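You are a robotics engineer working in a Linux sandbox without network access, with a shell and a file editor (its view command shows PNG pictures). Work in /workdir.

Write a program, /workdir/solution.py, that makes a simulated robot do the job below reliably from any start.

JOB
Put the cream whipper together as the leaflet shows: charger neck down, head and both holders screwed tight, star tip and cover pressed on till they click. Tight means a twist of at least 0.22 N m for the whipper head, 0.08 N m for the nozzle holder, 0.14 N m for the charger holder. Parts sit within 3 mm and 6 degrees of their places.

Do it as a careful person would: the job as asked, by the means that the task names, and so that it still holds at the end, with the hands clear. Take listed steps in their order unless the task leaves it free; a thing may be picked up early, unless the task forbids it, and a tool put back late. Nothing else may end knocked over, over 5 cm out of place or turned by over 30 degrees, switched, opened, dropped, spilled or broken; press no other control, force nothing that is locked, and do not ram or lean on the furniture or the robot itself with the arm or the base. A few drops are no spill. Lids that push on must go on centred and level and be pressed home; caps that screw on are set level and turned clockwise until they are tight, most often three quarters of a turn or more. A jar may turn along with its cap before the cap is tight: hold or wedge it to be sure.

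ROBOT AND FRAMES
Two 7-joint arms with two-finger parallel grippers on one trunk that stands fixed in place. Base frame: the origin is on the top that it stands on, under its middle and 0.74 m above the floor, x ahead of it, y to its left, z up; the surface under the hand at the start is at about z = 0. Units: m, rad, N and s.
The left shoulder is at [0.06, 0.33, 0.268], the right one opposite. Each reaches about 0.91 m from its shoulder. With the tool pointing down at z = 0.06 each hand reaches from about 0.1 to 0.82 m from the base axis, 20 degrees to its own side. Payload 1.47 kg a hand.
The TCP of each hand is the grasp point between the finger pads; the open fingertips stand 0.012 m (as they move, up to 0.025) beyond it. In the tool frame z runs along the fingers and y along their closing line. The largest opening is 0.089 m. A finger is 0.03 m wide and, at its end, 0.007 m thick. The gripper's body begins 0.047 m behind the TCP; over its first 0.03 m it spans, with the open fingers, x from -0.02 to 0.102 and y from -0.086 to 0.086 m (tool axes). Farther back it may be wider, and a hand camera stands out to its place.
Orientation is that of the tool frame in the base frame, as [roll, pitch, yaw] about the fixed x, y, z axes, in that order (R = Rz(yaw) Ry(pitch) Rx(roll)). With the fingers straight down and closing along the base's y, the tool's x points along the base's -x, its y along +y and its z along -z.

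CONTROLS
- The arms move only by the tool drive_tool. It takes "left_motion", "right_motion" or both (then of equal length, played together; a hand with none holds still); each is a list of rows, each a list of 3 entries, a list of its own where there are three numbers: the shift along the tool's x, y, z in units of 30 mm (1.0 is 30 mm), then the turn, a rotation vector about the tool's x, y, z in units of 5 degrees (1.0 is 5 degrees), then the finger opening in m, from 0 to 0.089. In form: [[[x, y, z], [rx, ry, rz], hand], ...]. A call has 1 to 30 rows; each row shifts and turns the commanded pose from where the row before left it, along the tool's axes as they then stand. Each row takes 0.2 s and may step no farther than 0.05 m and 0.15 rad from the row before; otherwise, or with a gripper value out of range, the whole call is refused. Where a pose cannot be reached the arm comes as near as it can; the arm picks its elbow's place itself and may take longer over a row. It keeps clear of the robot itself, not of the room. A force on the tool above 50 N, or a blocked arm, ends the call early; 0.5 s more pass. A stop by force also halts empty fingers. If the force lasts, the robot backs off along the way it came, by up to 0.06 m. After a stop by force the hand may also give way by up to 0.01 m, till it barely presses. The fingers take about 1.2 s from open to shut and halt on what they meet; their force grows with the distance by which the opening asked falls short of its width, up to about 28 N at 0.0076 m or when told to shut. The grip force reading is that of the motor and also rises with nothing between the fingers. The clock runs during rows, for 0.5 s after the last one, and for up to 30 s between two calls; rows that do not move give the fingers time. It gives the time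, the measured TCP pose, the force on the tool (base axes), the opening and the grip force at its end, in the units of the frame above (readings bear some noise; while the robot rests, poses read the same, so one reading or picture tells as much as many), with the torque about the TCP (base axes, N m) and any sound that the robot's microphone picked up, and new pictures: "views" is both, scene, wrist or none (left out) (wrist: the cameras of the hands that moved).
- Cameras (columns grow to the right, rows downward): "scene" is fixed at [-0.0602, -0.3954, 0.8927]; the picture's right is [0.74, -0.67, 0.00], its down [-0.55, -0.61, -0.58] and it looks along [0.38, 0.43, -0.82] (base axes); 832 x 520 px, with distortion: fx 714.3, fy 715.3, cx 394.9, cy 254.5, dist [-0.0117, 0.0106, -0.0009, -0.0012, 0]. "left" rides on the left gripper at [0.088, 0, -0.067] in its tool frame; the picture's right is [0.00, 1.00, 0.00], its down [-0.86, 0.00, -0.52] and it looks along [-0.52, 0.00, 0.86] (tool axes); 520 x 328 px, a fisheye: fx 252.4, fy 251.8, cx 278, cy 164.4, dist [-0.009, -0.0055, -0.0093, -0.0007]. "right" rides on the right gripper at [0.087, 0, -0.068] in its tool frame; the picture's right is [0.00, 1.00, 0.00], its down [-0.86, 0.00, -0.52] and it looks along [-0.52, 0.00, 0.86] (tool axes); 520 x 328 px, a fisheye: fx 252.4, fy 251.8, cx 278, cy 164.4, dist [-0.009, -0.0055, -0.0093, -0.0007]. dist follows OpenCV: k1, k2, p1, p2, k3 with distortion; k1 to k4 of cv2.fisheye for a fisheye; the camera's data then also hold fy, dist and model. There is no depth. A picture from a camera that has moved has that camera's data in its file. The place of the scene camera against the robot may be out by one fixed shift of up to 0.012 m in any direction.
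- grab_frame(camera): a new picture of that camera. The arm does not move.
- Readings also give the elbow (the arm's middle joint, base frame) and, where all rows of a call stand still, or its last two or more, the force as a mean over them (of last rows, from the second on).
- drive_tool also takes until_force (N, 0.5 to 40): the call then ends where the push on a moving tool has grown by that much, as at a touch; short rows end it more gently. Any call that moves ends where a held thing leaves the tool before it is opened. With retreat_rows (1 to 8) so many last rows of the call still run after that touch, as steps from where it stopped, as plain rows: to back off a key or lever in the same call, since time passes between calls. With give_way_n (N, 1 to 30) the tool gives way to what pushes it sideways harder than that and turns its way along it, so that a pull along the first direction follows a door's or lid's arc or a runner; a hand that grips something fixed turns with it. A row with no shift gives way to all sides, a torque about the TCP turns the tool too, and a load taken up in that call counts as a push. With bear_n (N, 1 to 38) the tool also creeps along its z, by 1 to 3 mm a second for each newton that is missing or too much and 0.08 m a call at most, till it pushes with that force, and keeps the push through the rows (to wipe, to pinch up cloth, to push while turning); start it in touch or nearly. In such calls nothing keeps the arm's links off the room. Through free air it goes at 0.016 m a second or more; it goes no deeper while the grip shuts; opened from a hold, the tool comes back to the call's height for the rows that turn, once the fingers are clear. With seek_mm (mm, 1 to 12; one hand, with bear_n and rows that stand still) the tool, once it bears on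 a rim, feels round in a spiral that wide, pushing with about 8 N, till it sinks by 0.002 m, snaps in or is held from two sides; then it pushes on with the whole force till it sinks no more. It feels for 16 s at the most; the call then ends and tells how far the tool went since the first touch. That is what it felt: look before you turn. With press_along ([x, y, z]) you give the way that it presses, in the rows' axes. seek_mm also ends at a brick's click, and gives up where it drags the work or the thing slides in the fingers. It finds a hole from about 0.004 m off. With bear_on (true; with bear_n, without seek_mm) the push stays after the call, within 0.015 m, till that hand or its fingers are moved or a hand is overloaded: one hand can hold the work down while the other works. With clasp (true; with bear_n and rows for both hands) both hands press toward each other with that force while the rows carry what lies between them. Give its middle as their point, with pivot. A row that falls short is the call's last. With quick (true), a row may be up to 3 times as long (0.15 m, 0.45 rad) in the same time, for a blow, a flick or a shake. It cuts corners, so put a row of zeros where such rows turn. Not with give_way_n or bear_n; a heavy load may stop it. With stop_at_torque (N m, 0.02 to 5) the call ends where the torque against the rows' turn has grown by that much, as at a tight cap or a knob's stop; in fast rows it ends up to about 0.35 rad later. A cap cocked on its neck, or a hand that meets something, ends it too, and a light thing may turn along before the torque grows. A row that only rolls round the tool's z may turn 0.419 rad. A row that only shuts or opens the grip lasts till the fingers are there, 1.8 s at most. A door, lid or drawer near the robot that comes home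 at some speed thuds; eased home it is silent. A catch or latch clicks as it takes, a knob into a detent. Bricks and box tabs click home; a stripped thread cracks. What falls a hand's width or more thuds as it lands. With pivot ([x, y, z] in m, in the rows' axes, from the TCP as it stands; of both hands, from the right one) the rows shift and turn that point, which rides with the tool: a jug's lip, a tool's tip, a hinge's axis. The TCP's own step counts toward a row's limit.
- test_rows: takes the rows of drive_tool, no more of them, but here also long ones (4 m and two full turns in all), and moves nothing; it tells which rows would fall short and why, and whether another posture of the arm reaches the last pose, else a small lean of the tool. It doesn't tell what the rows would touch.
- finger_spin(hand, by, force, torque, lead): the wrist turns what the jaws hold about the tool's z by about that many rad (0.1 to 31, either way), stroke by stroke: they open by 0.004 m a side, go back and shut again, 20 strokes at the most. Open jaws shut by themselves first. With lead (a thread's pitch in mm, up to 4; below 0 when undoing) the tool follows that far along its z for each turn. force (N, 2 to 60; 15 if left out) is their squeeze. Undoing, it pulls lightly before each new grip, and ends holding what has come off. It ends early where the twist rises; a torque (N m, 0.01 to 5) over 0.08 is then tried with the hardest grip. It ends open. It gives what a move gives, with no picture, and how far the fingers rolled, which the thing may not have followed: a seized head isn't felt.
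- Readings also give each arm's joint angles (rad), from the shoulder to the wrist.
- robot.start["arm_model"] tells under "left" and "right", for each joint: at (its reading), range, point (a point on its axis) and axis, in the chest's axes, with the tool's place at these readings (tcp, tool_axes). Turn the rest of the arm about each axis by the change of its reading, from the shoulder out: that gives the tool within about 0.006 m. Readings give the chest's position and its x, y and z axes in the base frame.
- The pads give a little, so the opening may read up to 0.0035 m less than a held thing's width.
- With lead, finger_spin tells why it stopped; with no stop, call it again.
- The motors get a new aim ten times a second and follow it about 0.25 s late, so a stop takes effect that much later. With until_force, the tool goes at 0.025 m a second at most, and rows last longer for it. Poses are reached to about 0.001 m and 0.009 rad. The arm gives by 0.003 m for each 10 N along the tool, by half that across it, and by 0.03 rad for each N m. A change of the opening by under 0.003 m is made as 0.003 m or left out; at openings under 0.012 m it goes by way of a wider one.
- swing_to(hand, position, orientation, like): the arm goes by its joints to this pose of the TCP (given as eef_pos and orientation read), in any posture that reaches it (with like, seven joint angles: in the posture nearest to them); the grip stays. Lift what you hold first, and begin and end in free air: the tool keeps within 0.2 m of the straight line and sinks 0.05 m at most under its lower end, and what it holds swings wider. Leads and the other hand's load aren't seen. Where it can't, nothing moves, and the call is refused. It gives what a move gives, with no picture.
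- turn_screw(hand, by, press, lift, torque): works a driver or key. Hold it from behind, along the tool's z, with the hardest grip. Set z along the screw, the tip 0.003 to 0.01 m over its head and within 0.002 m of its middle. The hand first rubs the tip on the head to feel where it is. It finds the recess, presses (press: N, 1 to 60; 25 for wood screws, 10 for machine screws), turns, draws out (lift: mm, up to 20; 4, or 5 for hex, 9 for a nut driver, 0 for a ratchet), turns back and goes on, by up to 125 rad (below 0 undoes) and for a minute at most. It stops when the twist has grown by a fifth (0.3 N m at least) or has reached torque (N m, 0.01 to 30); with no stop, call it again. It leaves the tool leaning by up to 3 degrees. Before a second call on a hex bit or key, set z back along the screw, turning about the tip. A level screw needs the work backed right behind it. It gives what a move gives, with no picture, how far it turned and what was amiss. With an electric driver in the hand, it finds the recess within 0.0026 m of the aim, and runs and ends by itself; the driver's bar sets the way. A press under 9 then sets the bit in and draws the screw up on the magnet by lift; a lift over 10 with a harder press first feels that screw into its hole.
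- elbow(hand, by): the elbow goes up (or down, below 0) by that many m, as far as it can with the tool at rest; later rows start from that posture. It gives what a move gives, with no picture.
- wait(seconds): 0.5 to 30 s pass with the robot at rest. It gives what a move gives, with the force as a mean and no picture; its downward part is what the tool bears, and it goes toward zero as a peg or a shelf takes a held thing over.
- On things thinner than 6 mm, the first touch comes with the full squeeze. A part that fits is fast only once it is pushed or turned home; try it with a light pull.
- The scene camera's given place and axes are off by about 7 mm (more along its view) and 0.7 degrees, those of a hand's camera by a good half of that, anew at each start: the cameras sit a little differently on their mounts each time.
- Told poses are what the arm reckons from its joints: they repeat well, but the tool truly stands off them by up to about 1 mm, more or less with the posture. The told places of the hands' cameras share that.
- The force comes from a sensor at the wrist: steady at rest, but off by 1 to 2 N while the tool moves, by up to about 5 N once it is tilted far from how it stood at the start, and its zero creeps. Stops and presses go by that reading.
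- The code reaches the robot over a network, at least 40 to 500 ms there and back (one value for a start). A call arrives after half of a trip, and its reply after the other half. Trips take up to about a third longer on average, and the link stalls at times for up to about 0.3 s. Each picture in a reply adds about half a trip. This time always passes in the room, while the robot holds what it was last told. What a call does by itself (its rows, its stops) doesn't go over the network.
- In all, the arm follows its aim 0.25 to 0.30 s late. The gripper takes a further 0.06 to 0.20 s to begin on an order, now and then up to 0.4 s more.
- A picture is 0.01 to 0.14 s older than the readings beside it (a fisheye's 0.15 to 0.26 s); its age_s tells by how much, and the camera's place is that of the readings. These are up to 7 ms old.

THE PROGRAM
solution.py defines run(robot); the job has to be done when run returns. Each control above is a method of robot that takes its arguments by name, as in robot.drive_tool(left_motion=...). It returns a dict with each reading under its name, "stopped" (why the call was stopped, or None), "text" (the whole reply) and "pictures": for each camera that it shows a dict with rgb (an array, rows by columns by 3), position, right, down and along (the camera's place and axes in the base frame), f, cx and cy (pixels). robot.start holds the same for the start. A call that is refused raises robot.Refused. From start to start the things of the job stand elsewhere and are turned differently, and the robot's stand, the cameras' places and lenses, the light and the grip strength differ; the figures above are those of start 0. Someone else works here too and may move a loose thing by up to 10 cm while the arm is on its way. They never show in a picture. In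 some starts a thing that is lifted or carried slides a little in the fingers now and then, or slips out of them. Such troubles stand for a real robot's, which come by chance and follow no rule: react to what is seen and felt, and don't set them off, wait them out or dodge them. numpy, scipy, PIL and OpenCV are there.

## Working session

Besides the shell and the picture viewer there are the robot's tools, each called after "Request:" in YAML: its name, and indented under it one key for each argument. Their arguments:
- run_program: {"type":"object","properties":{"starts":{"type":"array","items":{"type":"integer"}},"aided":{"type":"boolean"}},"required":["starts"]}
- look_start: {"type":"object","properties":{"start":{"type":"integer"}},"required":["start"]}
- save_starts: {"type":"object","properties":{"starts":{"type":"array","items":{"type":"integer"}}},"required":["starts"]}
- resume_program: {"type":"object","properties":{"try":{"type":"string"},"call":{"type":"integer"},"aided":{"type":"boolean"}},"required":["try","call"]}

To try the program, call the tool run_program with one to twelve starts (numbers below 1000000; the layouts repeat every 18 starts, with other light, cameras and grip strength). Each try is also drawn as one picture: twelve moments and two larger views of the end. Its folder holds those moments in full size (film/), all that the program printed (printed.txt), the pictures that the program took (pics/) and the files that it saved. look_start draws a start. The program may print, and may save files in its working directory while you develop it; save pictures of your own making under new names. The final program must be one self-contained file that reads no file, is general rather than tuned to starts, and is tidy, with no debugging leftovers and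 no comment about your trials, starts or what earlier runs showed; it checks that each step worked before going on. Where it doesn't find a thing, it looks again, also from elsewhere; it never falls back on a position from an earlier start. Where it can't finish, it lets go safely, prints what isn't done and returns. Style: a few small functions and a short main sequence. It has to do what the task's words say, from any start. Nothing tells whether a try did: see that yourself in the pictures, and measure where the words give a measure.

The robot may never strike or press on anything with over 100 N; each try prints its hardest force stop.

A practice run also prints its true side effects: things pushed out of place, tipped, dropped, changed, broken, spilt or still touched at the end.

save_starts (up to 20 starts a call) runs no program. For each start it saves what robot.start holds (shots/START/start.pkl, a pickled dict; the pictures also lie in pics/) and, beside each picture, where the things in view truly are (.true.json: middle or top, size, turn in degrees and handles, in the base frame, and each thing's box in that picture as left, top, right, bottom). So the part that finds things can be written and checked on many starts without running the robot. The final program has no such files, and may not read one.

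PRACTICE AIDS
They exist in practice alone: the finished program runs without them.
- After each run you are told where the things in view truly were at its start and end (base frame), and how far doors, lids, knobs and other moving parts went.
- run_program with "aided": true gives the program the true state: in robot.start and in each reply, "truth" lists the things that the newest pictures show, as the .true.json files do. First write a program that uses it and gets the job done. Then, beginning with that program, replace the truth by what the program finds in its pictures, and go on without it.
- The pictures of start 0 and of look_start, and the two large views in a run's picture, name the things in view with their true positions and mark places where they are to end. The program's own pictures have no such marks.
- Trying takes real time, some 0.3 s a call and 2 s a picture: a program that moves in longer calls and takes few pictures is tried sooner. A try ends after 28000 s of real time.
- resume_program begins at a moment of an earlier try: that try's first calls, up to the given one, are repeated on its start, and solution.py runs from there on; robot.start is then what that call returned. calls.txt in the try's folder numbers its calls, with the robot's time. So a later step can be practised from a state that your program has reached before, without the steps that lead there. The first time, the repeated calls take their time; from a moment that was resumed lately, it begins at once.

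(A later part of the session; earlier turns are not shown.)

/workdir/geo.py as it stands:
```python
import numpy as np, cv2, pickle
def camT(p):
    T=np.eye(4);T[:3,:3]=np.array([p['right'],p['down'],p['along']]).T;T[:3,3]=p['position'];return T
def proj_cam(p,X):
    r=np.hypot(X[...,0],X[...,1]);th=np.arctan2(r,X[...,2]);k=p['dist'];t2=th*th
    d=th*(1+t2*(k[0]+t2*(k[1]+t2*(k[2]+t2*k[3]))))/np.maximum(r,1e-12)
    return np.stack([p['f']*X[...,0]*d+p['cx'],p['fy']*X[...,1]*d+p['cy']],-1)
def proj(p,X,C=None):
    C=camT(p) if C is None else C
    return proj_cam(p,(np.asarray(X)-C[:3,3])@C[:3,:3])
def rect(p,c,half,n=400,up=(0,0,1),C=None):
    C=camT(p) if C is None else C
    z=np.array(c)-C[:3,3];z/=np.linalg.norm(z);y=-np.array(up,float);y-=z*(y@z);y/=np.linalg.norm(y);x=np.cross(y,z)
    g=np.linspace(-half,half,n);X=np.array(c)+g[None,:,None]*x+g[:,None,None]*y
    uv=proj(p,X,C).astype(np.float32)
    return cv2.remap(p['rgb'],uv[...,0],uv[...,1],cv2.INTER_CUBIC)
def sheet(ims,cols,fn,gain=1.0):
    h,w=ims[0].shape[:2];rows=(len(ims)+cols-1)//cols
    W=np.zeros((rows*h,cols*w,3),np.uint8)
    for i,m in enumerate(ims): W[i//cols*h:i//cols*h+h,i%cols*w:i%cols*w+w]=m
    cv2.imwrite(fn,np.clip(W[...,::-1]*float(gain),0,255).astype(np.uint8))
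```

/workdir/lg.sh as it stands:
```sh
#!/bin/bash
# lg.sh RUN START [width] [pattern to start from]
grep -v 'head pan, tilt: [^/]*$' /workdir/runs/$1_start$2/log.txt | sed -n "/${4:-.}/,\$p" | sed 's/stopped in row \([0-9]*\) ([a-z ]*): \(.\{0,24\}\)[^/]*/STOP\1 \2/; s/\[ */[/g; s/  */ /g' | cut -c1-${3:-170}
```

```bash
cd /workdir; ./lg.sh 045 1 175 | tail -n +151 | grep -v 'lower drive\|sight whipper' | sed 's/ | whipper[^r]*err[^r]*rel/ rel/' | head -90
```

```text
 #875 lower False z164.8 F[-0.3 -0.5 1.8]
 #876 TROUBLE the charger holder does not go down into its place <run>fit_part>put_on>
Trouble with the charger holder: the charger holder does not go down into its place.
 #876 > take_stock
 note bottle 0.53 at[314.1 46.8 102.7] err[-1.6 -0.8 0.3] tilt0/0
 #895 review bottle cpu10
 #908 line_up charger holder 0.62 d[-0.8 -0.3 0.5] err[1.6 -0.1 0.3] tilt3/2 rel[16.3 -0.8 226.3] tilt3.3
 #913 line_up charger holder 0.59 d[-0.6 -0.6 -0.1] err[0.4 -0.6 0.8] tilt3/4 rel[12.3 -0.2 211.9] tilt3.1
 #918 line_up charger holder 0.64 d[1.3 0.8 -0.3] err[0.9 -0.7 0.3] tilt0/2 rel[14.3 -0.3 212.3] tilt0.2
 #921 lower False z163.7 F[-0.4 -0.4 2.3]
 #926 line_up charger holder 0.63 d[-0. 0.6 0.1] err[1.9 -0.8 -0.2] tilt3/2 rel[16. 0.8 216.8] tilt2.7
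 #931 line_up charger holder 0.61 d[-0.7 -0.6 0.1] err[0.9 0.2 0.8] tilt3/4 rel[14. 0.3 211.9] tilt2.8
 #936 line_up charger holder 0.63 d[-0.8 -0.2 0.2] err[1.5 -0.6 -0.1] tilt3/1 rel[15.2 -0.6 212. ] tilt3.0
 #941 line_up charger holder 0.61 d[0.3 -0.3 -0. ] err[0.1 -1. 0.9] tilt3/4 rel[13.2 1.5 212. ] tilt3.0
 #946 line_up charger holder 0.64 d[1.2 0.7 -0.2] err[0.8 -0.4 0.3] tilt1/2 rel[14. -1.3 211.3] tilt0.6
 #951 line_up charger holder 0.61 d[-1.1 -0.2 0.2] err[0.8 -0.2 0.1] tilt3/1 rel[16. -0.4 212.1] tilt3.1
 #952 TROUBLE the charger holder cannot be lined up <run>fit_part>put_on>line_up>
Trouble with the charger holder: the charger holder cannot be lined up.
 #952 > take_stock
 note bottle 0.53 at[314.2 46.7 102.9] err[-1.5 -0.9 0.4] tilt0/0
 #972 review bottle cpu9
 #972 > put_down
 #975 1473s put_down drive l {'until_force': 3} p[230.8 437.9 35.1] F[0.1 -0.1 0.3] Mz-0.020 o29.9 g28 j7 -2.46 STOP14 the force on the tool ch
 note charger holder 0.59 at[214.6 420. 16.3] err[0.6 0. 1.3] tilt90/90
 #993 review charger holder cpu0
 plan charger holder left lean75 z53 w30+16 cpu1
 #998 sight charger holder 0.68 d[-1. 0.2 0. ] err[-0.1 0.1 1.3] tilt90/90
 #1003 picked charger holder o29.9
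 #1014 line_up charger holder 0.76 d[1.3 0.9 0.8] err[0. -0.4 1.5] tilt1/0 rel[14.6 2.7 227.5] tilt1.4
 #1019 line_up charger holder 0.69 d[3.2 -0.6 -0.1] err[0.2 0.1 0.8] tilt1/1 rel[15.1 0.2 211.8] tilt1.0
 #1024 line_up charger holder 0.71 d[1.3 0.9 0.7] err[0.7 0.1 0.5] tilt1/0 rel[13.7 -0.2 211.5] tilt0.6
 #1025 lower True z153.7 F[-0.2 0. 1.8]
 #1031 inspect charger holder 0.69 d[0.2 0.4 1.2] err[-0.7 -0.1 -3.3] tilt1/0 rel[14. -0.8 149.7] tilt1.0
 #1031 > screw_tight
 #1055 stroke False z227.4 o29.9 roll 2.59 Mz0.030
 #1066 stroke False z226.0 o30.4 roll 2.57 Mz0.010
 #1077 stroke False z224.1 o30.4 roll 2.58 Mz0.020
 #1100 stroke True z224.5 o29.9 roll 0.94 Mz0.300
 #1122 inspect charger holder 0.80 d[0. 0.1 0.1] err[0.1 0.8 0.7] tilt0/0 rel[14.7 -0. 147.7] tilt0.3
=== star tip #1122 t1732 wall3783
 note star tip 0.55 at[401.5 -75.2 18. ] err[-1.5 -1.2 1. ] tilt100/99
 #1137 review star tip cpu0
 plan star tip right lean90 z11 w19+16 cpu1
 #1142 sight star tip 0.59 d[-0. -0.5 0. ] err[-1.5 -1.7 1. ] tilt100/99
 #1147 picked star tip o18.7
 #1157 line_up star tip 0.42 d[-0.3 0. -0.7] err[0.6 -2.2 0.1] tilt1/0 rel[-17.3 -0.5 213.1] tilt0.5
 #1162 line_up star tip 0.34 d[-0.3 -0.4 -0.7] err[-1. -1. 0.2] tilt3/1 rel[-14.6 0.2 199.2] tilt3.1
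 #1167 line_up star tip 0.32 d[-0. -0.5 -0.7] err[-0.4 -0.3 0.1] tilt1/2 rel[-17.1 -0.3 199.1] tilt1.0
 #1168 lower True z190.2 F[-2.5 -0.5 -1.2]
 #1176 push<15 clicked False z200.7
 #1182 inspect star tip 0.49 d[1.1 -0.1 -0.9] err[-1.2 0.3 0.6] tilt1/1 rel[-19.1 1.5 188.6] tilt0.8
 #1182 > press_home
 #1204 1832s push drive l p[338.2 40.2 244.3] F[-1.6 0.9 10.7] Mz-0.010 o0.0 g22 j7 -1.95 heard: snap
 #1205 push<37 clicked True z244.1
 #1218 inspect star tip 0.59 d[0. 0.1 -0.5] err[-0.2 0.9 -0.1] tilt2/1 rel[-18.2 -0.5 183.9] tilt2.0
=== cover #1218 t1849 wall4051
 note cover 0.63 at[459.6 -249.6 19.9] err[-2.4 -0.6 0.9] tilt90/90
 #1232 review cover cpu0
 plan cover right lean75 z19 w20+16 cpu0
 #1237 sight cover 0.57 d[0.1 0.3 0. ] err[-2.4 -0.3 0.9] tilt90/90
 #1242 picked cover o20.3
 #1251 line_up cover 0.53 d[0.3 0.3 0.2] err[1.7 -0.1 1.1] tilt1/1 rel[-15.3 -0.2 243.6] tilt1.4
 #1256 line_up cover 0.58 d[0.5 0.6 0.4] err[1.7 -0.8 0.3] tilt1/1 rel[-17.5 -0.1 226.8] tilt0.6
 #1257 lower True z198.4 F[-1.4 -1.4 0.5]
 #1263 push<15 clicked False z224.1
 #1269 inspect cover 0.67 d[1. 0.3 0.6] err[0.8 0.2 -0.3] tilt1/0 rel[-18. -0.2 197.2] tilt1.5
 #1269 > press_home
 #1293 1945s push drive l p[338.8 39.2 248.5] F[-2.3 1.8 20.8] Mz-0.010 o0.0 g21 j7 -1.96 heard: snap
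 #1294 push<37 clicked True z249.3
 #1306 inspect cover 0.63 d[0. -0. -0.2] err[0. 1. 0.1] tilt1/0 rel[-18.1 0.1 196.6] tilt1.0
The whipper is put together.
END #1308 t1966 wall4267 cpu115
```

```bash
cd /workdir && grep -c 'put together' o1.txt; grep '^==\|<\|HIT\|short\|route4\|Stopped\|park' o1.txt | cut -c1-210 | awk '/^==/{n=0;h=$0;next} n++<3{if(h)print h;h="";print}'; pgrep -f plan_test
```

```text
17
== 4 cpu 133 calls 775 t 1422
   measuring tube: (r lean45 z50 w29+16 6s) <run:1595>fit_part:1563>put_on:1411>fetch:1285>pick:1187>reach_for:1177>go:865>Trouble with the measuring tube: the right arm finds no free way.
 (r lean45 z50 w29+16 6s) 275s cpu97 route1 right 3s n0 reach_for route4 right 24s n0 reach_for route4 right 25s n4 reach_for route1 right 2s n0 put_on route4 right 15s n6 put_on route1 left 0s n0 watch route1 
   gasket: (none 0s) (r lean0 z-9 w43+16 0s) (l lean30 z9 w7+16 0s) 422s cpu9 short right 1mm [ 1.3  1.3  0.   0.4 -0.   1.4  2.6] rise short right 3mm [ 1.3  1.2  0.   0.5 -0.   1.4  2.6] rise
== 6 cpu 74 calls 731 t 1337
   star tip: (l lean90 z11 w19+16 1s) <run:1595>fit_part:1564>press_home:1454>park:956>park:884>go:865> 1222s cpu23 route1 left 3s n0 park route4 left 17s n0 park
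   cover: (l lean90 z17 w20+16 0s) <run:1595>fit_part:1564>press_home:1454>park:956>park:884>go:865> 1331s cpu28 route1 left 3s n0 park route4 left 22s n0 parkThe whipper is put together.
== 10 cpu 37 calls 722 t 1318
   cover: (r lean75 z17 w20+16 2s) <run:1595>fit_part:1564>press_home:1454>park:956>park:884>go:865> 1312s cpu7 route1 right 0s n0 park route4 right 2s n0 parkThe whipper is put together.
== 14 cpu 157 calls 1538 t 2570
   cover: (none 3s) (r lean150 z17 w20+16 0s) (none 2s) (r lean150 z15 w20+16 0s) (none 2s) (r lean150 z15 w20+16 0s) (none 2s) (r lean150 z15 w20+16 0s) (none 2s) (r lean150 z15 w20+16 0s) (none 2s) (r lean150
 (none 2s) (r lean150 z15 w20+16 0s) (none 2s) (r lean150 z15 w20+16 0s) (none 2s) (r lean150 z15 w20+16 0s) (none 2s) (r lean150 z15 w20+16 0s) (none 2s) (r lean150 z15 w20+16 0s) (none 2s) (r lean150 z15 w20+
 (none 2s) (r lean150 z15 w20+16 0s) (none 2s) (r lean150 z15 w20+16 0s) (none 2s) (r lean150 z15 w20+16 0s) (none 2s) (r lean150 z15 w20+16 0s) (none 3s) (r lean150 z15 w20+16 0s) (none 2s) (r lean150 z15 w20+
== 15 cpu 58 calls 721 t 1325
   gasket: (none 0s) (r lean0 z-9 w43+16 0s) (l lean30 z9 w7+16 0s) 350s cpu11 short right 1mm [ 1.3  1.3  0.   0.4 -0.   1.4  1.9] rise short right 3mm [ 1.3  1.2  0.   0.5 -0.   1.4  1.9] rise
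   star tip: (l lean90 z11 w19+16 1s) 1235s cpu5 route1 left 1s n0 park
== 16 cpu 102 calls 735 t 1343
   head: (l lean0 z15 w57+16 0s) [hold right az-160 [3.7 3.5]] st289 st255 st300 st240 579s cpu20 route1 left 1s n0 park route1 right 4s n0 bottle_held route1 right 3s n0 bottle_held route4 right 6s n5 bottle_h
   nozzle holder: (l lean90 z3 w22+16 5s) [hold right az-160 [3.7 3.5]] st301 st301 st301 st301 863s cpu31 route1 right 4s n0 bottle_held route1 right 3s n0 bottle_held route4 right 14s n4 bottle_held
   charger holder: (r lean75 z51 w30+16 0s) [hold right az-160 [3.7 3.5]] st290 st290 st290 st290 1149s cpu24 route1 left 1s n0 watch route1 right 4s n0 bottle_held route1 right 3s n0 bottle_held route4 right 1
```

```bash
cd /workdir; ls; wc -l src/*.py whip.py; cat solution.py; cat devrun.py; nproc; free -m
```

```text
D.pkl
D2.pkl
__pycache__
build.sh
cal0.py
cam0.pkl
col.pkl
col.py
data.py
dev.py
devrun.py
ex1.py
ex2.py
exp.py
fake.py
found.pkl
furn.pkl
geo.py
gt.pkl
gt.py
gt0.pkl
kin.py
lg.sh
lib0.py
o1.txt
o2.txt
pics
plan_test.py
prof.json
prof.py
rec.py
runs
shots
solution.py
src
src_ctx4
src_ctx5
start0
sub.py
survey_exp.py
t1.py
t10.py
t11.py
t12.py
t13.py
t14.py
t15.py
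t16.py
t17.py
t18.py
t19.py
t2.py
t3.py
t4.py
t5.py
t6.py
t7.py
t8.py
t9.py
v
whip.py
xcell.py
   216 src/a_geometry.py
    72 src/b_shapes.py
   185 src/c_vision.py
   193 src/cc_search.py
   235 src/d_arms.py
   155 src/e_tracking.py
   231 src/f_handling.py
   313 src/g_steps.py
  1600 whip.py
  3200 total
import sys; sys.path.insert(0,'/workdir')
import devrun
def run(robot): devrun.run(robot,resume='/workdir/runs/039_start1/ck_head.pkl')
# development wrapper around whip.py: log, overlays, checkpoints
import os
for k in('OMP_NUM_THREADS','OPENBLAS_NUM_THREADS','MKL_NUM_THREADS'): os.environ[k]='1'
import sys,time,pickle,traceback,warnings
sys.path.insert(0,'/workdir')
import numpy as np,cv2
cv2.setNumThreads(1)
import whip as W
from whip import *
from dev import overlay,TN
import geo
np.set_printoptions(precision=1,suppress=True,linewidth=200)
NT={v.name:k for k,v in TN.items()}
S=dict(n=0,cell=None,pic=0,truth={},verbose=False,t=0)
def P(*a): print(*a,flush=True)
def caller(skip=('call','drive','line','grip','swing','go','rise','park','descend')):
    return next((f.name for f in traceback.extract_stack()[::-1] if 'whip.py' in f.filename and f.name not in skip and f.name[0]!='<'),'?')
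class Rec:
    def __init__(s,robot): s.r=robot;s.start=robot.start;s.Refused=robot.Refused;s.full=open('calls_full.txt','w',buffering=1)
    def __getattr__(s,name):
        f=getattr(s.r,name)
        def call(**k):
            S['n']+=1
            try: r=f(**k)
            except s.Refused as e: P(f"  #{S['n']} {name} REFUSED {e}");raise
            S['t']=r.get('time',S['t'])
            for t in (r.get('truth') or []): S['truth'][t['name']]=t
            if name=='grab_frame': return r
            h=k.get('hand') or ('left' if 'left_motion' in k else 'right')
            opt={a:(np.round(b,2).tolist() if np.ndim(b) else b) for a,b in k.items() if 'motion' not in a and a not in('hand','like','position','orientation')}
            known=('time','left_','right_','chest','joint','left joints allow','right joints allow','truth','head pan')
            extra=' / '.join(l for l in r['text'].split('\n') if l.strip() and not l.startswith(known))
            line=f"  #{S['n']} {r['time']:.0f}s {caller()} {name[:5]} {h[0]} {opt or ''} p{np.array(r[h+'_eef_pos'])*1e3} F{np.round(r[h+'_ft_force'],1)} Mz{r[h+'_ft_torque'][2]:.3f} o{r[h+'_opening']*1e3:.1f} g{r[h+'_gripper_force']:.0f} j7 {r[h+'_joint angles'][6]:.2f} {extra[:300]}"
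            s.full.write(line+'\n')
            if extra and not('torque' in extra and caller()=='stroke'): P(line)
            return r
        return call
def err(part):
    t=S['truth'].get(NT.get('bottle' if part.name=='whipper' else part.name))
    if not t: return ''
    c=place(part.pose,(PARTS['bottle'] if part.name=='whipper' else part).middle[None])[0]
    return f" err{(c-t['centre'])*1e3} tilt{np.degrees(np.arccos(part.axis[2].clip(-1,1))):.0f}/{t['tilt']}"
def sheet(tag,views,things,half=0.05,others=()):
    S['pic']+=1
    try:
        c=things[0].centre;ims=[overlay(v,things,c,half,300,others) for v in views[:4]]
        geo.sheet(ims,len(ims),f"o{S['n']:04d}_{tag.replace(' ','_')}.jpg")
    except Exception as e: P('sheet failed',e)
def wrap(name,after=None,before=None,owner=W):
    o=getattr(owner,name)
    def f(*a,**k):
        if before: before(*a,**k)
        t=time.process_time();r=o(*a,**k)
        if after: after(r,time.process_time()-t,*a,**k)
        return r
    setattr(owner,name,f)
def a_note(r,dt,cell,name,score,part,least=SEEN):
    if part is None: return P(f'   note {name} none')
    if caller(('note',))=='review' and name!=S.get('reviewing') and score>least and 'err' in err(part) and norm(place(part.pose,part.middle[None])[0]-S['truth'][NT[name]]['centre'])<0.003: return
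    P(f"   note {name} {score:.2f}{'' if score>least else ' REJ'} at{part.centre*1e3}{err(part)}")
wrap('note',a_note)
def a_review(r,dt,cell,views,name):
    P(f"  #{S['n']} review {name} cpu{dt:.0f}")
    if name in cell.parts: sheet('rev_'+name,views,[cell.parts[name]],max(0.04,cell.parts[name].size*1.2),cell.things)
wrap('review',a_review,lambda cell,views,name:S.update(reviewing=name))
wrap('survey',lambda r,dt,*a,**k:P(f"  #{S['n']} survey cpu{dt:.0f}"))
ofit=W.fit
def fit_(views,loose,*a,**k):
    who=sys._getframe(1).f_code.co_name
    if who not in('sight','line_up','inspect'): return ofit(views,loose,*a,**k)
    b=[t.pose for t in loose];r=ofit(views,loose,*a,**k);th=list(loose)
    if who=='inspect' and len(th)==1: return r
    txt=' | '.join(f"{t.name} {m:.2f} d{(t.pose[:3,3]-p[:3,3])*1e3}{err(t)}" for t,m,p in zip(th,r,b))
    if len(th)==2: rel=inv(th[1].pose)@th[0].pose;txt+=f" rel{rel[:3,3]*1e3} tilt{np.degrees(np.arccos(th[0].axis[2].clip(-1,1))):.1f}"
    P(f"  #{S['n']} {who} {txt}")
    sheet(who+'_'+th[0].name,views,th,max(0.04,th[0].size*1.2),S['cell'].furniture)
    return r
W.fit=fit_
def a_plan(r,dt,cell,part,holds,goals):
    if not r: return P(f'   plan {part.name} none cpu{dt:.0f}')
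    h=inv(part.pose)@r[1]@frame(fingertip(r[2]*MM)*Z)
    P(f'   plan {part.name} {r[0].side} lean{np.degrees(np.arccos(-h[2,2].clip(-1,1))):.0f} z{h[2,3]*1e3:.0f} w{r[2]:.0f}+{r[3]-r[2]:.0f} cpu{dt:.0f}')
wrap('plan_grasp',a_plan)
wrap('pick',lambda r,dt,part,*a:P(f"  #{S['n']} picked {part.name} o{r.reading('opening')*1e3:.1f}"))
wrap('lower',lambda r,dt,arm,step:P(f"  #{S['n']} lower {r} z{(arm.carried[0].pose[2,3]-arm.cell.whipper.pose[2,3])*1e3:.1f} F{arm.reading('ft_force')}"))
wrap('push',lambda r,dt,arm,most,e:P(f"  #{S['n']} push<{most} clicked {arm.cell.clicked} z{arm.pose[2,3]*1e3:.1f}"))
wrap('stroke',lambda r,dt,arm,*a:P(f"  #{S['n']} stroke {r} z{arm.pose[2,3]*1e3:.1f} o{arm.reading('opening')*1e3:.1f} roll {arm.roll(arm.posture):.2f} Mz{arm.reading('ft_torque')[2]-a[1]:.3f}"))
for n in('put_down','unpeg','shift_aside','take_stock','press_home','screw_tight'): wrap(n,None,lambda *a,n=n:P(f"  #{S['n']} > {n}"))
wrap('route',lambda r,dt,a,g,e:(dt>4 or not len(r)) and P(f'   route{e} {a.side} cpu{dt:.0f} n{len(r)} {caller(("route","go"))}'),owner=W.Arm)
def tinit(e,*a):
    P(f"  #{S['n']} TROUBLE {a[0][:150]} <"+'>'.join(f'{f.name}' for f in traceback.extract_stack()[:-1] if 'whip.py' in f.filename)[-80:]+'>');Exception.__init__(e,*a)
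W.Trouble.__init__=tinit
def checkpoint(cell,name):
    rb=cell.robot;cell.robot=None;st=cell.state;cell.state={k:v for k,v in st.items() if k!='pictures'}
    pickle.dump((cell,S['n'],S['truth']),open(f"ck_{name.replace(' ','_')}.pkl",'wb'));cell.robot=rb;cell.state=st
def b_fit(cell,step):
    checkpoint(cell,step.name);P(f"=== {step.name} #{S['n']} t{S['t']:.0f} wall{time.time()-S['w0']:.0f}")
    if step.name==S.get('until'): raise SystemExit
wrap('fit_part',None,b_fit)
def run(robot,resume=None,until=None):
    sys.stdout=open('log.txt','w',buffering=1);sys.stderr=sys.stdout;S['w0']=time.time();S['until']=until;rb=Rec(robot);init=W.Cell.__init__
    def cinit(c,r):
        if resume:
            old,S['n'],S['truth']=pickle.load(open(resume,'rb'));c.__dict__.update(old.__dict__);c.robot=r;c.state=robot.start
            for a in c.arms: a.cell=c;a.__dict__.setdefault('barred',[])
        else: init(c,r)
        S['cell']=c
    W.Cell.__init__=cinit
    if resume:
        W.get_bearings=lambda c:None;name=resume.split('ck_')[1][:-4].replace('_',' ');W.STEPS[:]=W.STEPS[[s.name for s in W.STEPS].index(name):]
    try: W.run(rb)
    except SystemExit: pass
    except Exception: traceback.print_exc(file=sys.stdout)
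    P(f"END #{S['n']} t{S['t']:.0f} wall{time.time()-S['w0']:.0f} cpu{time.process_time():.0f}")
def restore(robot,ck,n=0):
    sys.stdout=open('log.txt','w',buffering=1);sys.stderr=sys.stdout;S['w0']=time.time()
    c,S['n'],S['truth']=pickle.load(open(ck,'rb'));c.robot=Rec(robot);c.state=robot.start;S['cell']=c;S['n']=n or S['n']
    for a in c.arms: a.opening=a.reading('opening')
    return c
def tr(name):
    t=S['truth'][NT.get(name,name)];return np.array(t['centre']),t['tilt'],t['size']
2
               total        used        free      shared  buff/cache   available
Mem:            3984         277        3795          13          71        3707
Swap:              0           0           0
```

```bash
cd /workdir; cat src/f_handling.py
```

```text
# ---------------------------------------------------------------- taking parts and putting them down

def bands(name):
    """Where the jaws can close on a part: (opening, offset of their middle from its axis, from height, to height)."""
    if name == "sleeve":
        return np.array([(7.3, 26.2, 0, 45), (7.3, -26.2, 0, 45)]) * MM
    return [(a[0] + b[0], 0, a[1], b[1]) for a, b in PARTS[name].solids[0][0].sides if abs(a[0] - b[0]) < MM and b[1] - a[1] > 4 * MM]


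@functools.cache
def holds(name):
    """Ways to hold a part: (cost, lean from its axis, width in mm, tool pose in its frame).

    The soft sleeve is pinched by its wall. The gasket creeps toward the fingertips, so it is taken deep.
    """
    found = []
    for width, offset, low, high in bands(name):
        lean, aside, height = grid(rad(np.arange(-150, 151, 15)), np.arange(-9, 10, 3) * MM,
                                   np.arange(low - 9 * MM, high + 12 * MM, 2 * MM)).reshape(-1, 3).T
        tips = frame(np.c_[aside, 0 * aside + offset, height], turn(lean[:, None] * Y) @ DOWN)
        line = place(inv(tips), spread(low * Z, high * Z, MM))
        touch = (np.abs(line[..., 0]) < 13.5 * MM) & (-38 * MM < line[..., 2]) & (line[..., 2] < -0.4 * MM)
        length = touch.sum(1)
        off_middle = np.abs((line[..., 0] * touch).sum(1)) / np.maximum(length, 1)
        cost = (0.25 * np.abs(lean) + 0.8 * (1 - np.minimum(length / 17, 1)) + 8 * off_middle
                + 15 * np.abs(aside + 0.006 * np.sin(lean)) + (60 if name == "gasket" else -2) * height)
        tools = tips @ frame(-fingertip(width) * Z)
        found += [(cost[k], abs(lean[k]), width / MM, tools[k]) for k in np.flatnonzero(length >= min(7, touch.shape[1] - 1))]
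    return found


def holds_to_fit(name):
    """The holds by which a part goes onto the whipper. The gasket stays round when the fingers' corners pinch its wall."""
    if name == "gasket":
        return [(0, rad(30), 7, mm(2, side * 18.4, 2, turn(-rad(30) * Y) @ DOWN) @ frame([-0.015, 0, -fingertip(0.006)]) @ roll)
                for side in (1, -1) for roll in SPINS[::12]]
    return [hold for hold in holds(name) if (name != "head" or hold[1] == 0) and (name != "star tip" or hold[2] > 19)]


def end_holds(name):
    """Ways to hold a lying part from end to end, square to it or a little askew."""
    solid, found = PARTS[name].solids[0][0], []
    for tilt, skew in grid(rad([0, 8, -8]), rad([0, 12, -12, 24, -24])).reshape(-1, 2):
        axes = np.array([-Y, Z, -X]).T @ turn([tilt, 0, skew])
        low, high = np.percentile(solid.surface @ axes[:, 1], [0, 100]) + [-MM, MM]
        for aside, deep in grid(np.arange(-12, 13, 4) * MM, np.arange(2 * MM, solid.radius, 2 * MM)).reshape(-1, 2):
            middle = solid.height / 2 * Z @ axes
            tool = frame(axes @ [middle[0] + aside, (low + high) / 2, middle[2] + deep - fingertip(high - low)], axes)
            found.append((0.8 + 30 * (abs(aside) - deep) + 2 * abs(skew) + abs(tilt), np.pi / 2, (high - low) / MM - 2, tool))
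    return found


def room_for(tools, width, spare, things, within=0.012):
    """How much room the hand has at these poses, shut and opened by `spare` mm, and on its way up from them."""
    room = np.full(len(tools), within)
    for opening, lift in [(0, 0), (spare, 0), (spare, 0.015), (spare, 0.04), (spare, 0.075)]:
        free = room > 0
        if free.any():
            points = place(shifted(tools[free], lift * Z), gripper(round(width + opening)).surface[::2])
            room[free] = np.minimum(room[free], clearance(points, things, within))
    return room


def squared(part):
    """The pose of a turned part, turned about its axis so that its y is level."""
    return frame(part.pose[:3, 3], axes_from(part.axis, Z + 0.01 * X)) if len(part.solids) == 1 else part.pose


def grasps(cell, part, holds, goals):
    """Grasps with room both where the part is and at some of its goals: (cost, tool pose, width, opening, goals' tools)."""
    ground = [TABLE, *cell.furniture[:2]]
    near = [thing for thing in (*cell.room, *cell.things) if thing is not part and thing not in ground]
    tilt = np.arccos(np.clip(part.axis[2], -1, 1))
    ranked = [(cost + 0.5 * (lean - tilt) ** 2, *rest) for cost, lean, *rest in holds]
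    for cost, width, hold in sorted(ranked, key=lambda hold: hold[0]):
        tools = squared(part) @ SPINS @ hold
        tools = tools[(tools[:, 2, 2] < -0.4) & (np.abs(tools[:, 2, 1]) < 0.33)]
        tools = tools[clearance(place(tools, gripper(round(width)).surface[:230]), ground) > 0.8 * MM]
        tools = tools[clearance(place(tools, gripper(round(width + 3)).surface), [part]) > 0.9 * MM]
        if len(tools):
            at_goal = room_for(goals @ hold, width, 7, ground + near, 3 * MM)
            ends = (goals @ hold)[at_goal > max(MM, 0.7 * at_goal.max())]
            for spare, haste in [(16, 0), (8, 0.15)] * bool(len(ends)):
                low, room = room_for(tools, width, spare, ground, 3 * MM), room_for(tools, width, spare, near)
                costs = cost + haste + 40 * (0.012 - room) + 100 * (6 * MM - low - at_goal.max()) + 2 * np.abs(tools[:, 2, 1])
                yield cost, [(costs[k], tools[k], width, width + spare, ends)
                             for k in np.flatnonzero((low > 1.3 * MM) & (room > 2 * MM))]


def plan_grasp(cell, part, holds, goals):
    """The best (arm, tool pose, width, opening) to take the part and bring it to one of the goals, or None."""
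    things, options = [*cell.room, *cell.things], []
    for least, more in itertools.chain(grasps(cell, part, holds, goals), [(np.inf, [])]):
        options = sorted(options + more, key=lambda option: option[0])
        while options and (options[0][0] < least + 0.1 or len(options) > 150):
            batch, options = options[:16], options[16:]
            costs, tools = map(np.array, list(zip(*batch))[:2])
            strains = [np.maximum(*[arm.reach(shifted(tools, lift * Z), things)[1] for lift in (0, CRUISE)]) for arm in cell.arms]
            totals = costs + 0.15 * np.array(strains)
            for side, k in zip(*np.unravel_index(np.argsort(totals, None)[:6], totals.shape)):
                if np.isfinite(totals[side, k]) and cell.arms[side].reach(batch[k][4], things)[1].min() < 2.5:
                    return cell.arms[side], *batch[k][1:4]
    return None


def descend(arm, tool, what):
    stopped = arm.line(tool, until_force=5) and arm.line(tool, until_force=5)
    if norm((arm.pose - tool)[:3, 3]) > 3 * MM:
        arm.barred += [] if stopped else [arm.posture]
        raise Trouble(f"the hand did not get to the {what}")


def reach_for(arm, part, tool, opening):
    """Bring the open hand to the tool pose, with a last look at the part on the way."""
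    hold = inv(part.pose) @ tool
    arm.other.park()
    arm.rise()
    arm.grip(opening * MM)
    arm.go(arm.raised(tool)[None], within=3 * MM)
    over = place(part.pose, part.surface)[:, 2].max() + 0.012 - place(tool, gripper(round(opening)).surface)[:, 2].min()
    arm.line(shifted(tool, over * Z))
    sight(arm.cell, [arm.look()], part)
    arm.line(shifted(part.pose @ hold, over * Z))
    descend(arm, part.pose @ hold, part.name)
    return hold


def pick(part, arm, tool, width, opening):
    hold = reach_for(arm, part, tool, opening)
    if part.name == "gasket":
        arm.line(shifted(arm.pose, -3 * MM * Z), step=MM, until_force=2)
    arm.grip(0)
    if not arm.holding or not -7 < arm.reading("opening") / MM - width < 4:
        arm.grip(opening * MM)
        raise Trouble(f"the fingers did not close well on the {part.name}")
    arm.load = arm.cell.parts.pop(part.name).at(inv(hold))
    arm.line(shifted(arm.pose, 0.012 * Z), step=0.004)
    arm.rise()
    return arm


def release(arm):
    part, arm.load = arm.carried[0], None
    arm.grip(arm.reading("opening") + 8 * MM)
    arm.cell.parts[part.name] = part
    arm.rise()


def free_spots(cell, part):
    """Level places with room all round, the handiest first."""
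    scene, spots = cell.scene(part.name), grid(np.arange(0.2, 0.47, 0.015), np.arange(-0.42, 0.43, 0.015), [0]).reshape(-1, 1, 3)
    disc = np.vstack([Lathe.ring(radius, 0, 0.01) for radius in np.arange(0.002, 0.07, 0.009)])
    floors = scene.ground(spots + disc * (part.size + 0.012) / 0.065)
    spots = (spots + floors[:, :1, None] * Z)[np.ptp(floors, axis=1) == 0]
    others = [*cell.room[1:], scene.leaflet, *scene.others]
    room = np.min([thing.gap(spots[:, 0] + 0.02 * Z, 0.1) for thing in others], 0)
    free = clearance(spots + disc * 0.8 + 3 * MM * Z, scene.boards, MM) > 0
    costs = norm(spots[:, 0] - part.centre * [1, 1, 0], axis=1) + 3 * (0.1 - room) + 0.1 * ~free
    return spots[np.argsort(costs), 0][room[np.argsort(costs)] > part.size + 0.015]


def put_down(arm):
    """Set the load down on a free spot, as far as the hold allows standing if it is squat and lying if it is slim."""
    cell, part, width = arm.cell, arm.carried[0], arm.reading("opening") / MM
    ways = np.array([way.pose @ spin for way in lies(part) for spin in SPINS])
    ways = ways[((ways @ inv(arm.load.pose))[:, 2, 2] < -0.4) & (np.abs((ways @ inv(arm.load.pose))[:, 2, 1]) < 0.33)]
    unsafe = 2 * np.abs(ways[:, 2, 2] - (part.name in ("sleeve", "gasket", "head", "measuring tube")))
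    for spot in free_spots(cell, part)[:40:8]:
        tools = shifted(ways, spot) @ inv(arm.load.pose)
        room = room_for(shifted(tools, 2 * MM * Z), width, 8, [*cell.room, *cell.things], 3 * MM)
        with contextlib.suppress(Trouble):
            tool = tools[arm.go(shifted(tools, CRUISE * Z), np.where(room > MM, unsafe + tools[:, 2, 2], np.inf), 5 * MM)]
            arm.line(shifted(tool, 0.025 * Z))
            arm.line(shifted(tool, -3 * MM * Z), step=2 * MM, until_force=3)
            return release(arm)
    raise Trouble(f"there is no place to put the {part.name} down")


def shift_aside(cell, part):
    """Move a part that lies badly to a free spot."""
    goals = frame(free_spots(cell, part)[:1] + 0.01 * Z) @ SPINS @ frame(-part.centre * [1, 1, 0]) @ squared(part)
    plan = plan_grasp(cell, part, holds(part.name) + end_holds(part.name), goals)
    if not plan:
        raise Trouble(f"the {part.name} cannot be grasped where it lies")
    put_down(pick(part, *plan))


def touch_lightly(arm, width):
    """Close the fingers a little farther each time, till they just touch."""
    for short in np.arange(0.6, 4, 0.5):
        arm.grip((width + 4.2) * MM)
        arm.grip((width - short) * MM)
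        if arm.reading("gripper_force") > 0.7:
            return


def unpeg(cell, gasket):
    """Lift the gasket off its peg from outside, so lightly that it stays round, and carry it low to a free spot."""
    plan = plan_grasp(cell, gasket, holds("gasket"), shifted(gasket.pose, 0.05 * Z) @ SPINS)
    if not plan:
        raise Trouble("the gasket cannot be grasped where it lies")
    arm, tool, width, opening = plan
    lifted, others = shifted(tool, 0.024 * Z), [thing for thing in (*cell.room, *cell.things) if thing is not gasket]
    points = place(lifted, gripper(round(opening)).surface[::2])
    for spot in free_spots(cell, gasket):
        way = (spot - gasket.centre) * [1, 1, 0]
        end = shifted(lifted, way + (spot[2] + MM - points[:, 2].min()) * Z)
        if (norm(way) > 0.06 and clearance(points + spread(0 * Z, way, 0.01)[:, None], others).min() > 5 * MM
                and room_for(end[None], width, 16, others[1:])[0] > 0.5 * MM and arm.reach(end[None], others)[1][0] < 3):
            reach_for(arm, gasket, tool, opening)
            touch_lightly(arm, width)
            arm.line(shifted(arm.pose, 0.024 * Z), step=0.004)
            arm.line(shifted(lifted, way), step=0.008)
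            arm.line(end, step=0.004, until_force=5)
            arm.grip(opening * MM)
            gasket.pose = frame(spot)
            return arm.rise()
    raise Trouble("there is no place to put the gasket down")


def fetch(cell, name, goals):
    """Take a part so that it can go to one of the goals, shifting it first if it lies badly. Returns the arm that has it."""
    for _ in range(6):
        locate(cell, name)
        part = cell.parts[name]
        if plan := plan_grasp(cell, part, holds_to_fit(name), goals):
            return pick(part, *plan)
        (unpeg if name == "gasket" else shift_aside)(cell, part)
    raise Trouble(f"the {name} cannot be taken the right way")
```

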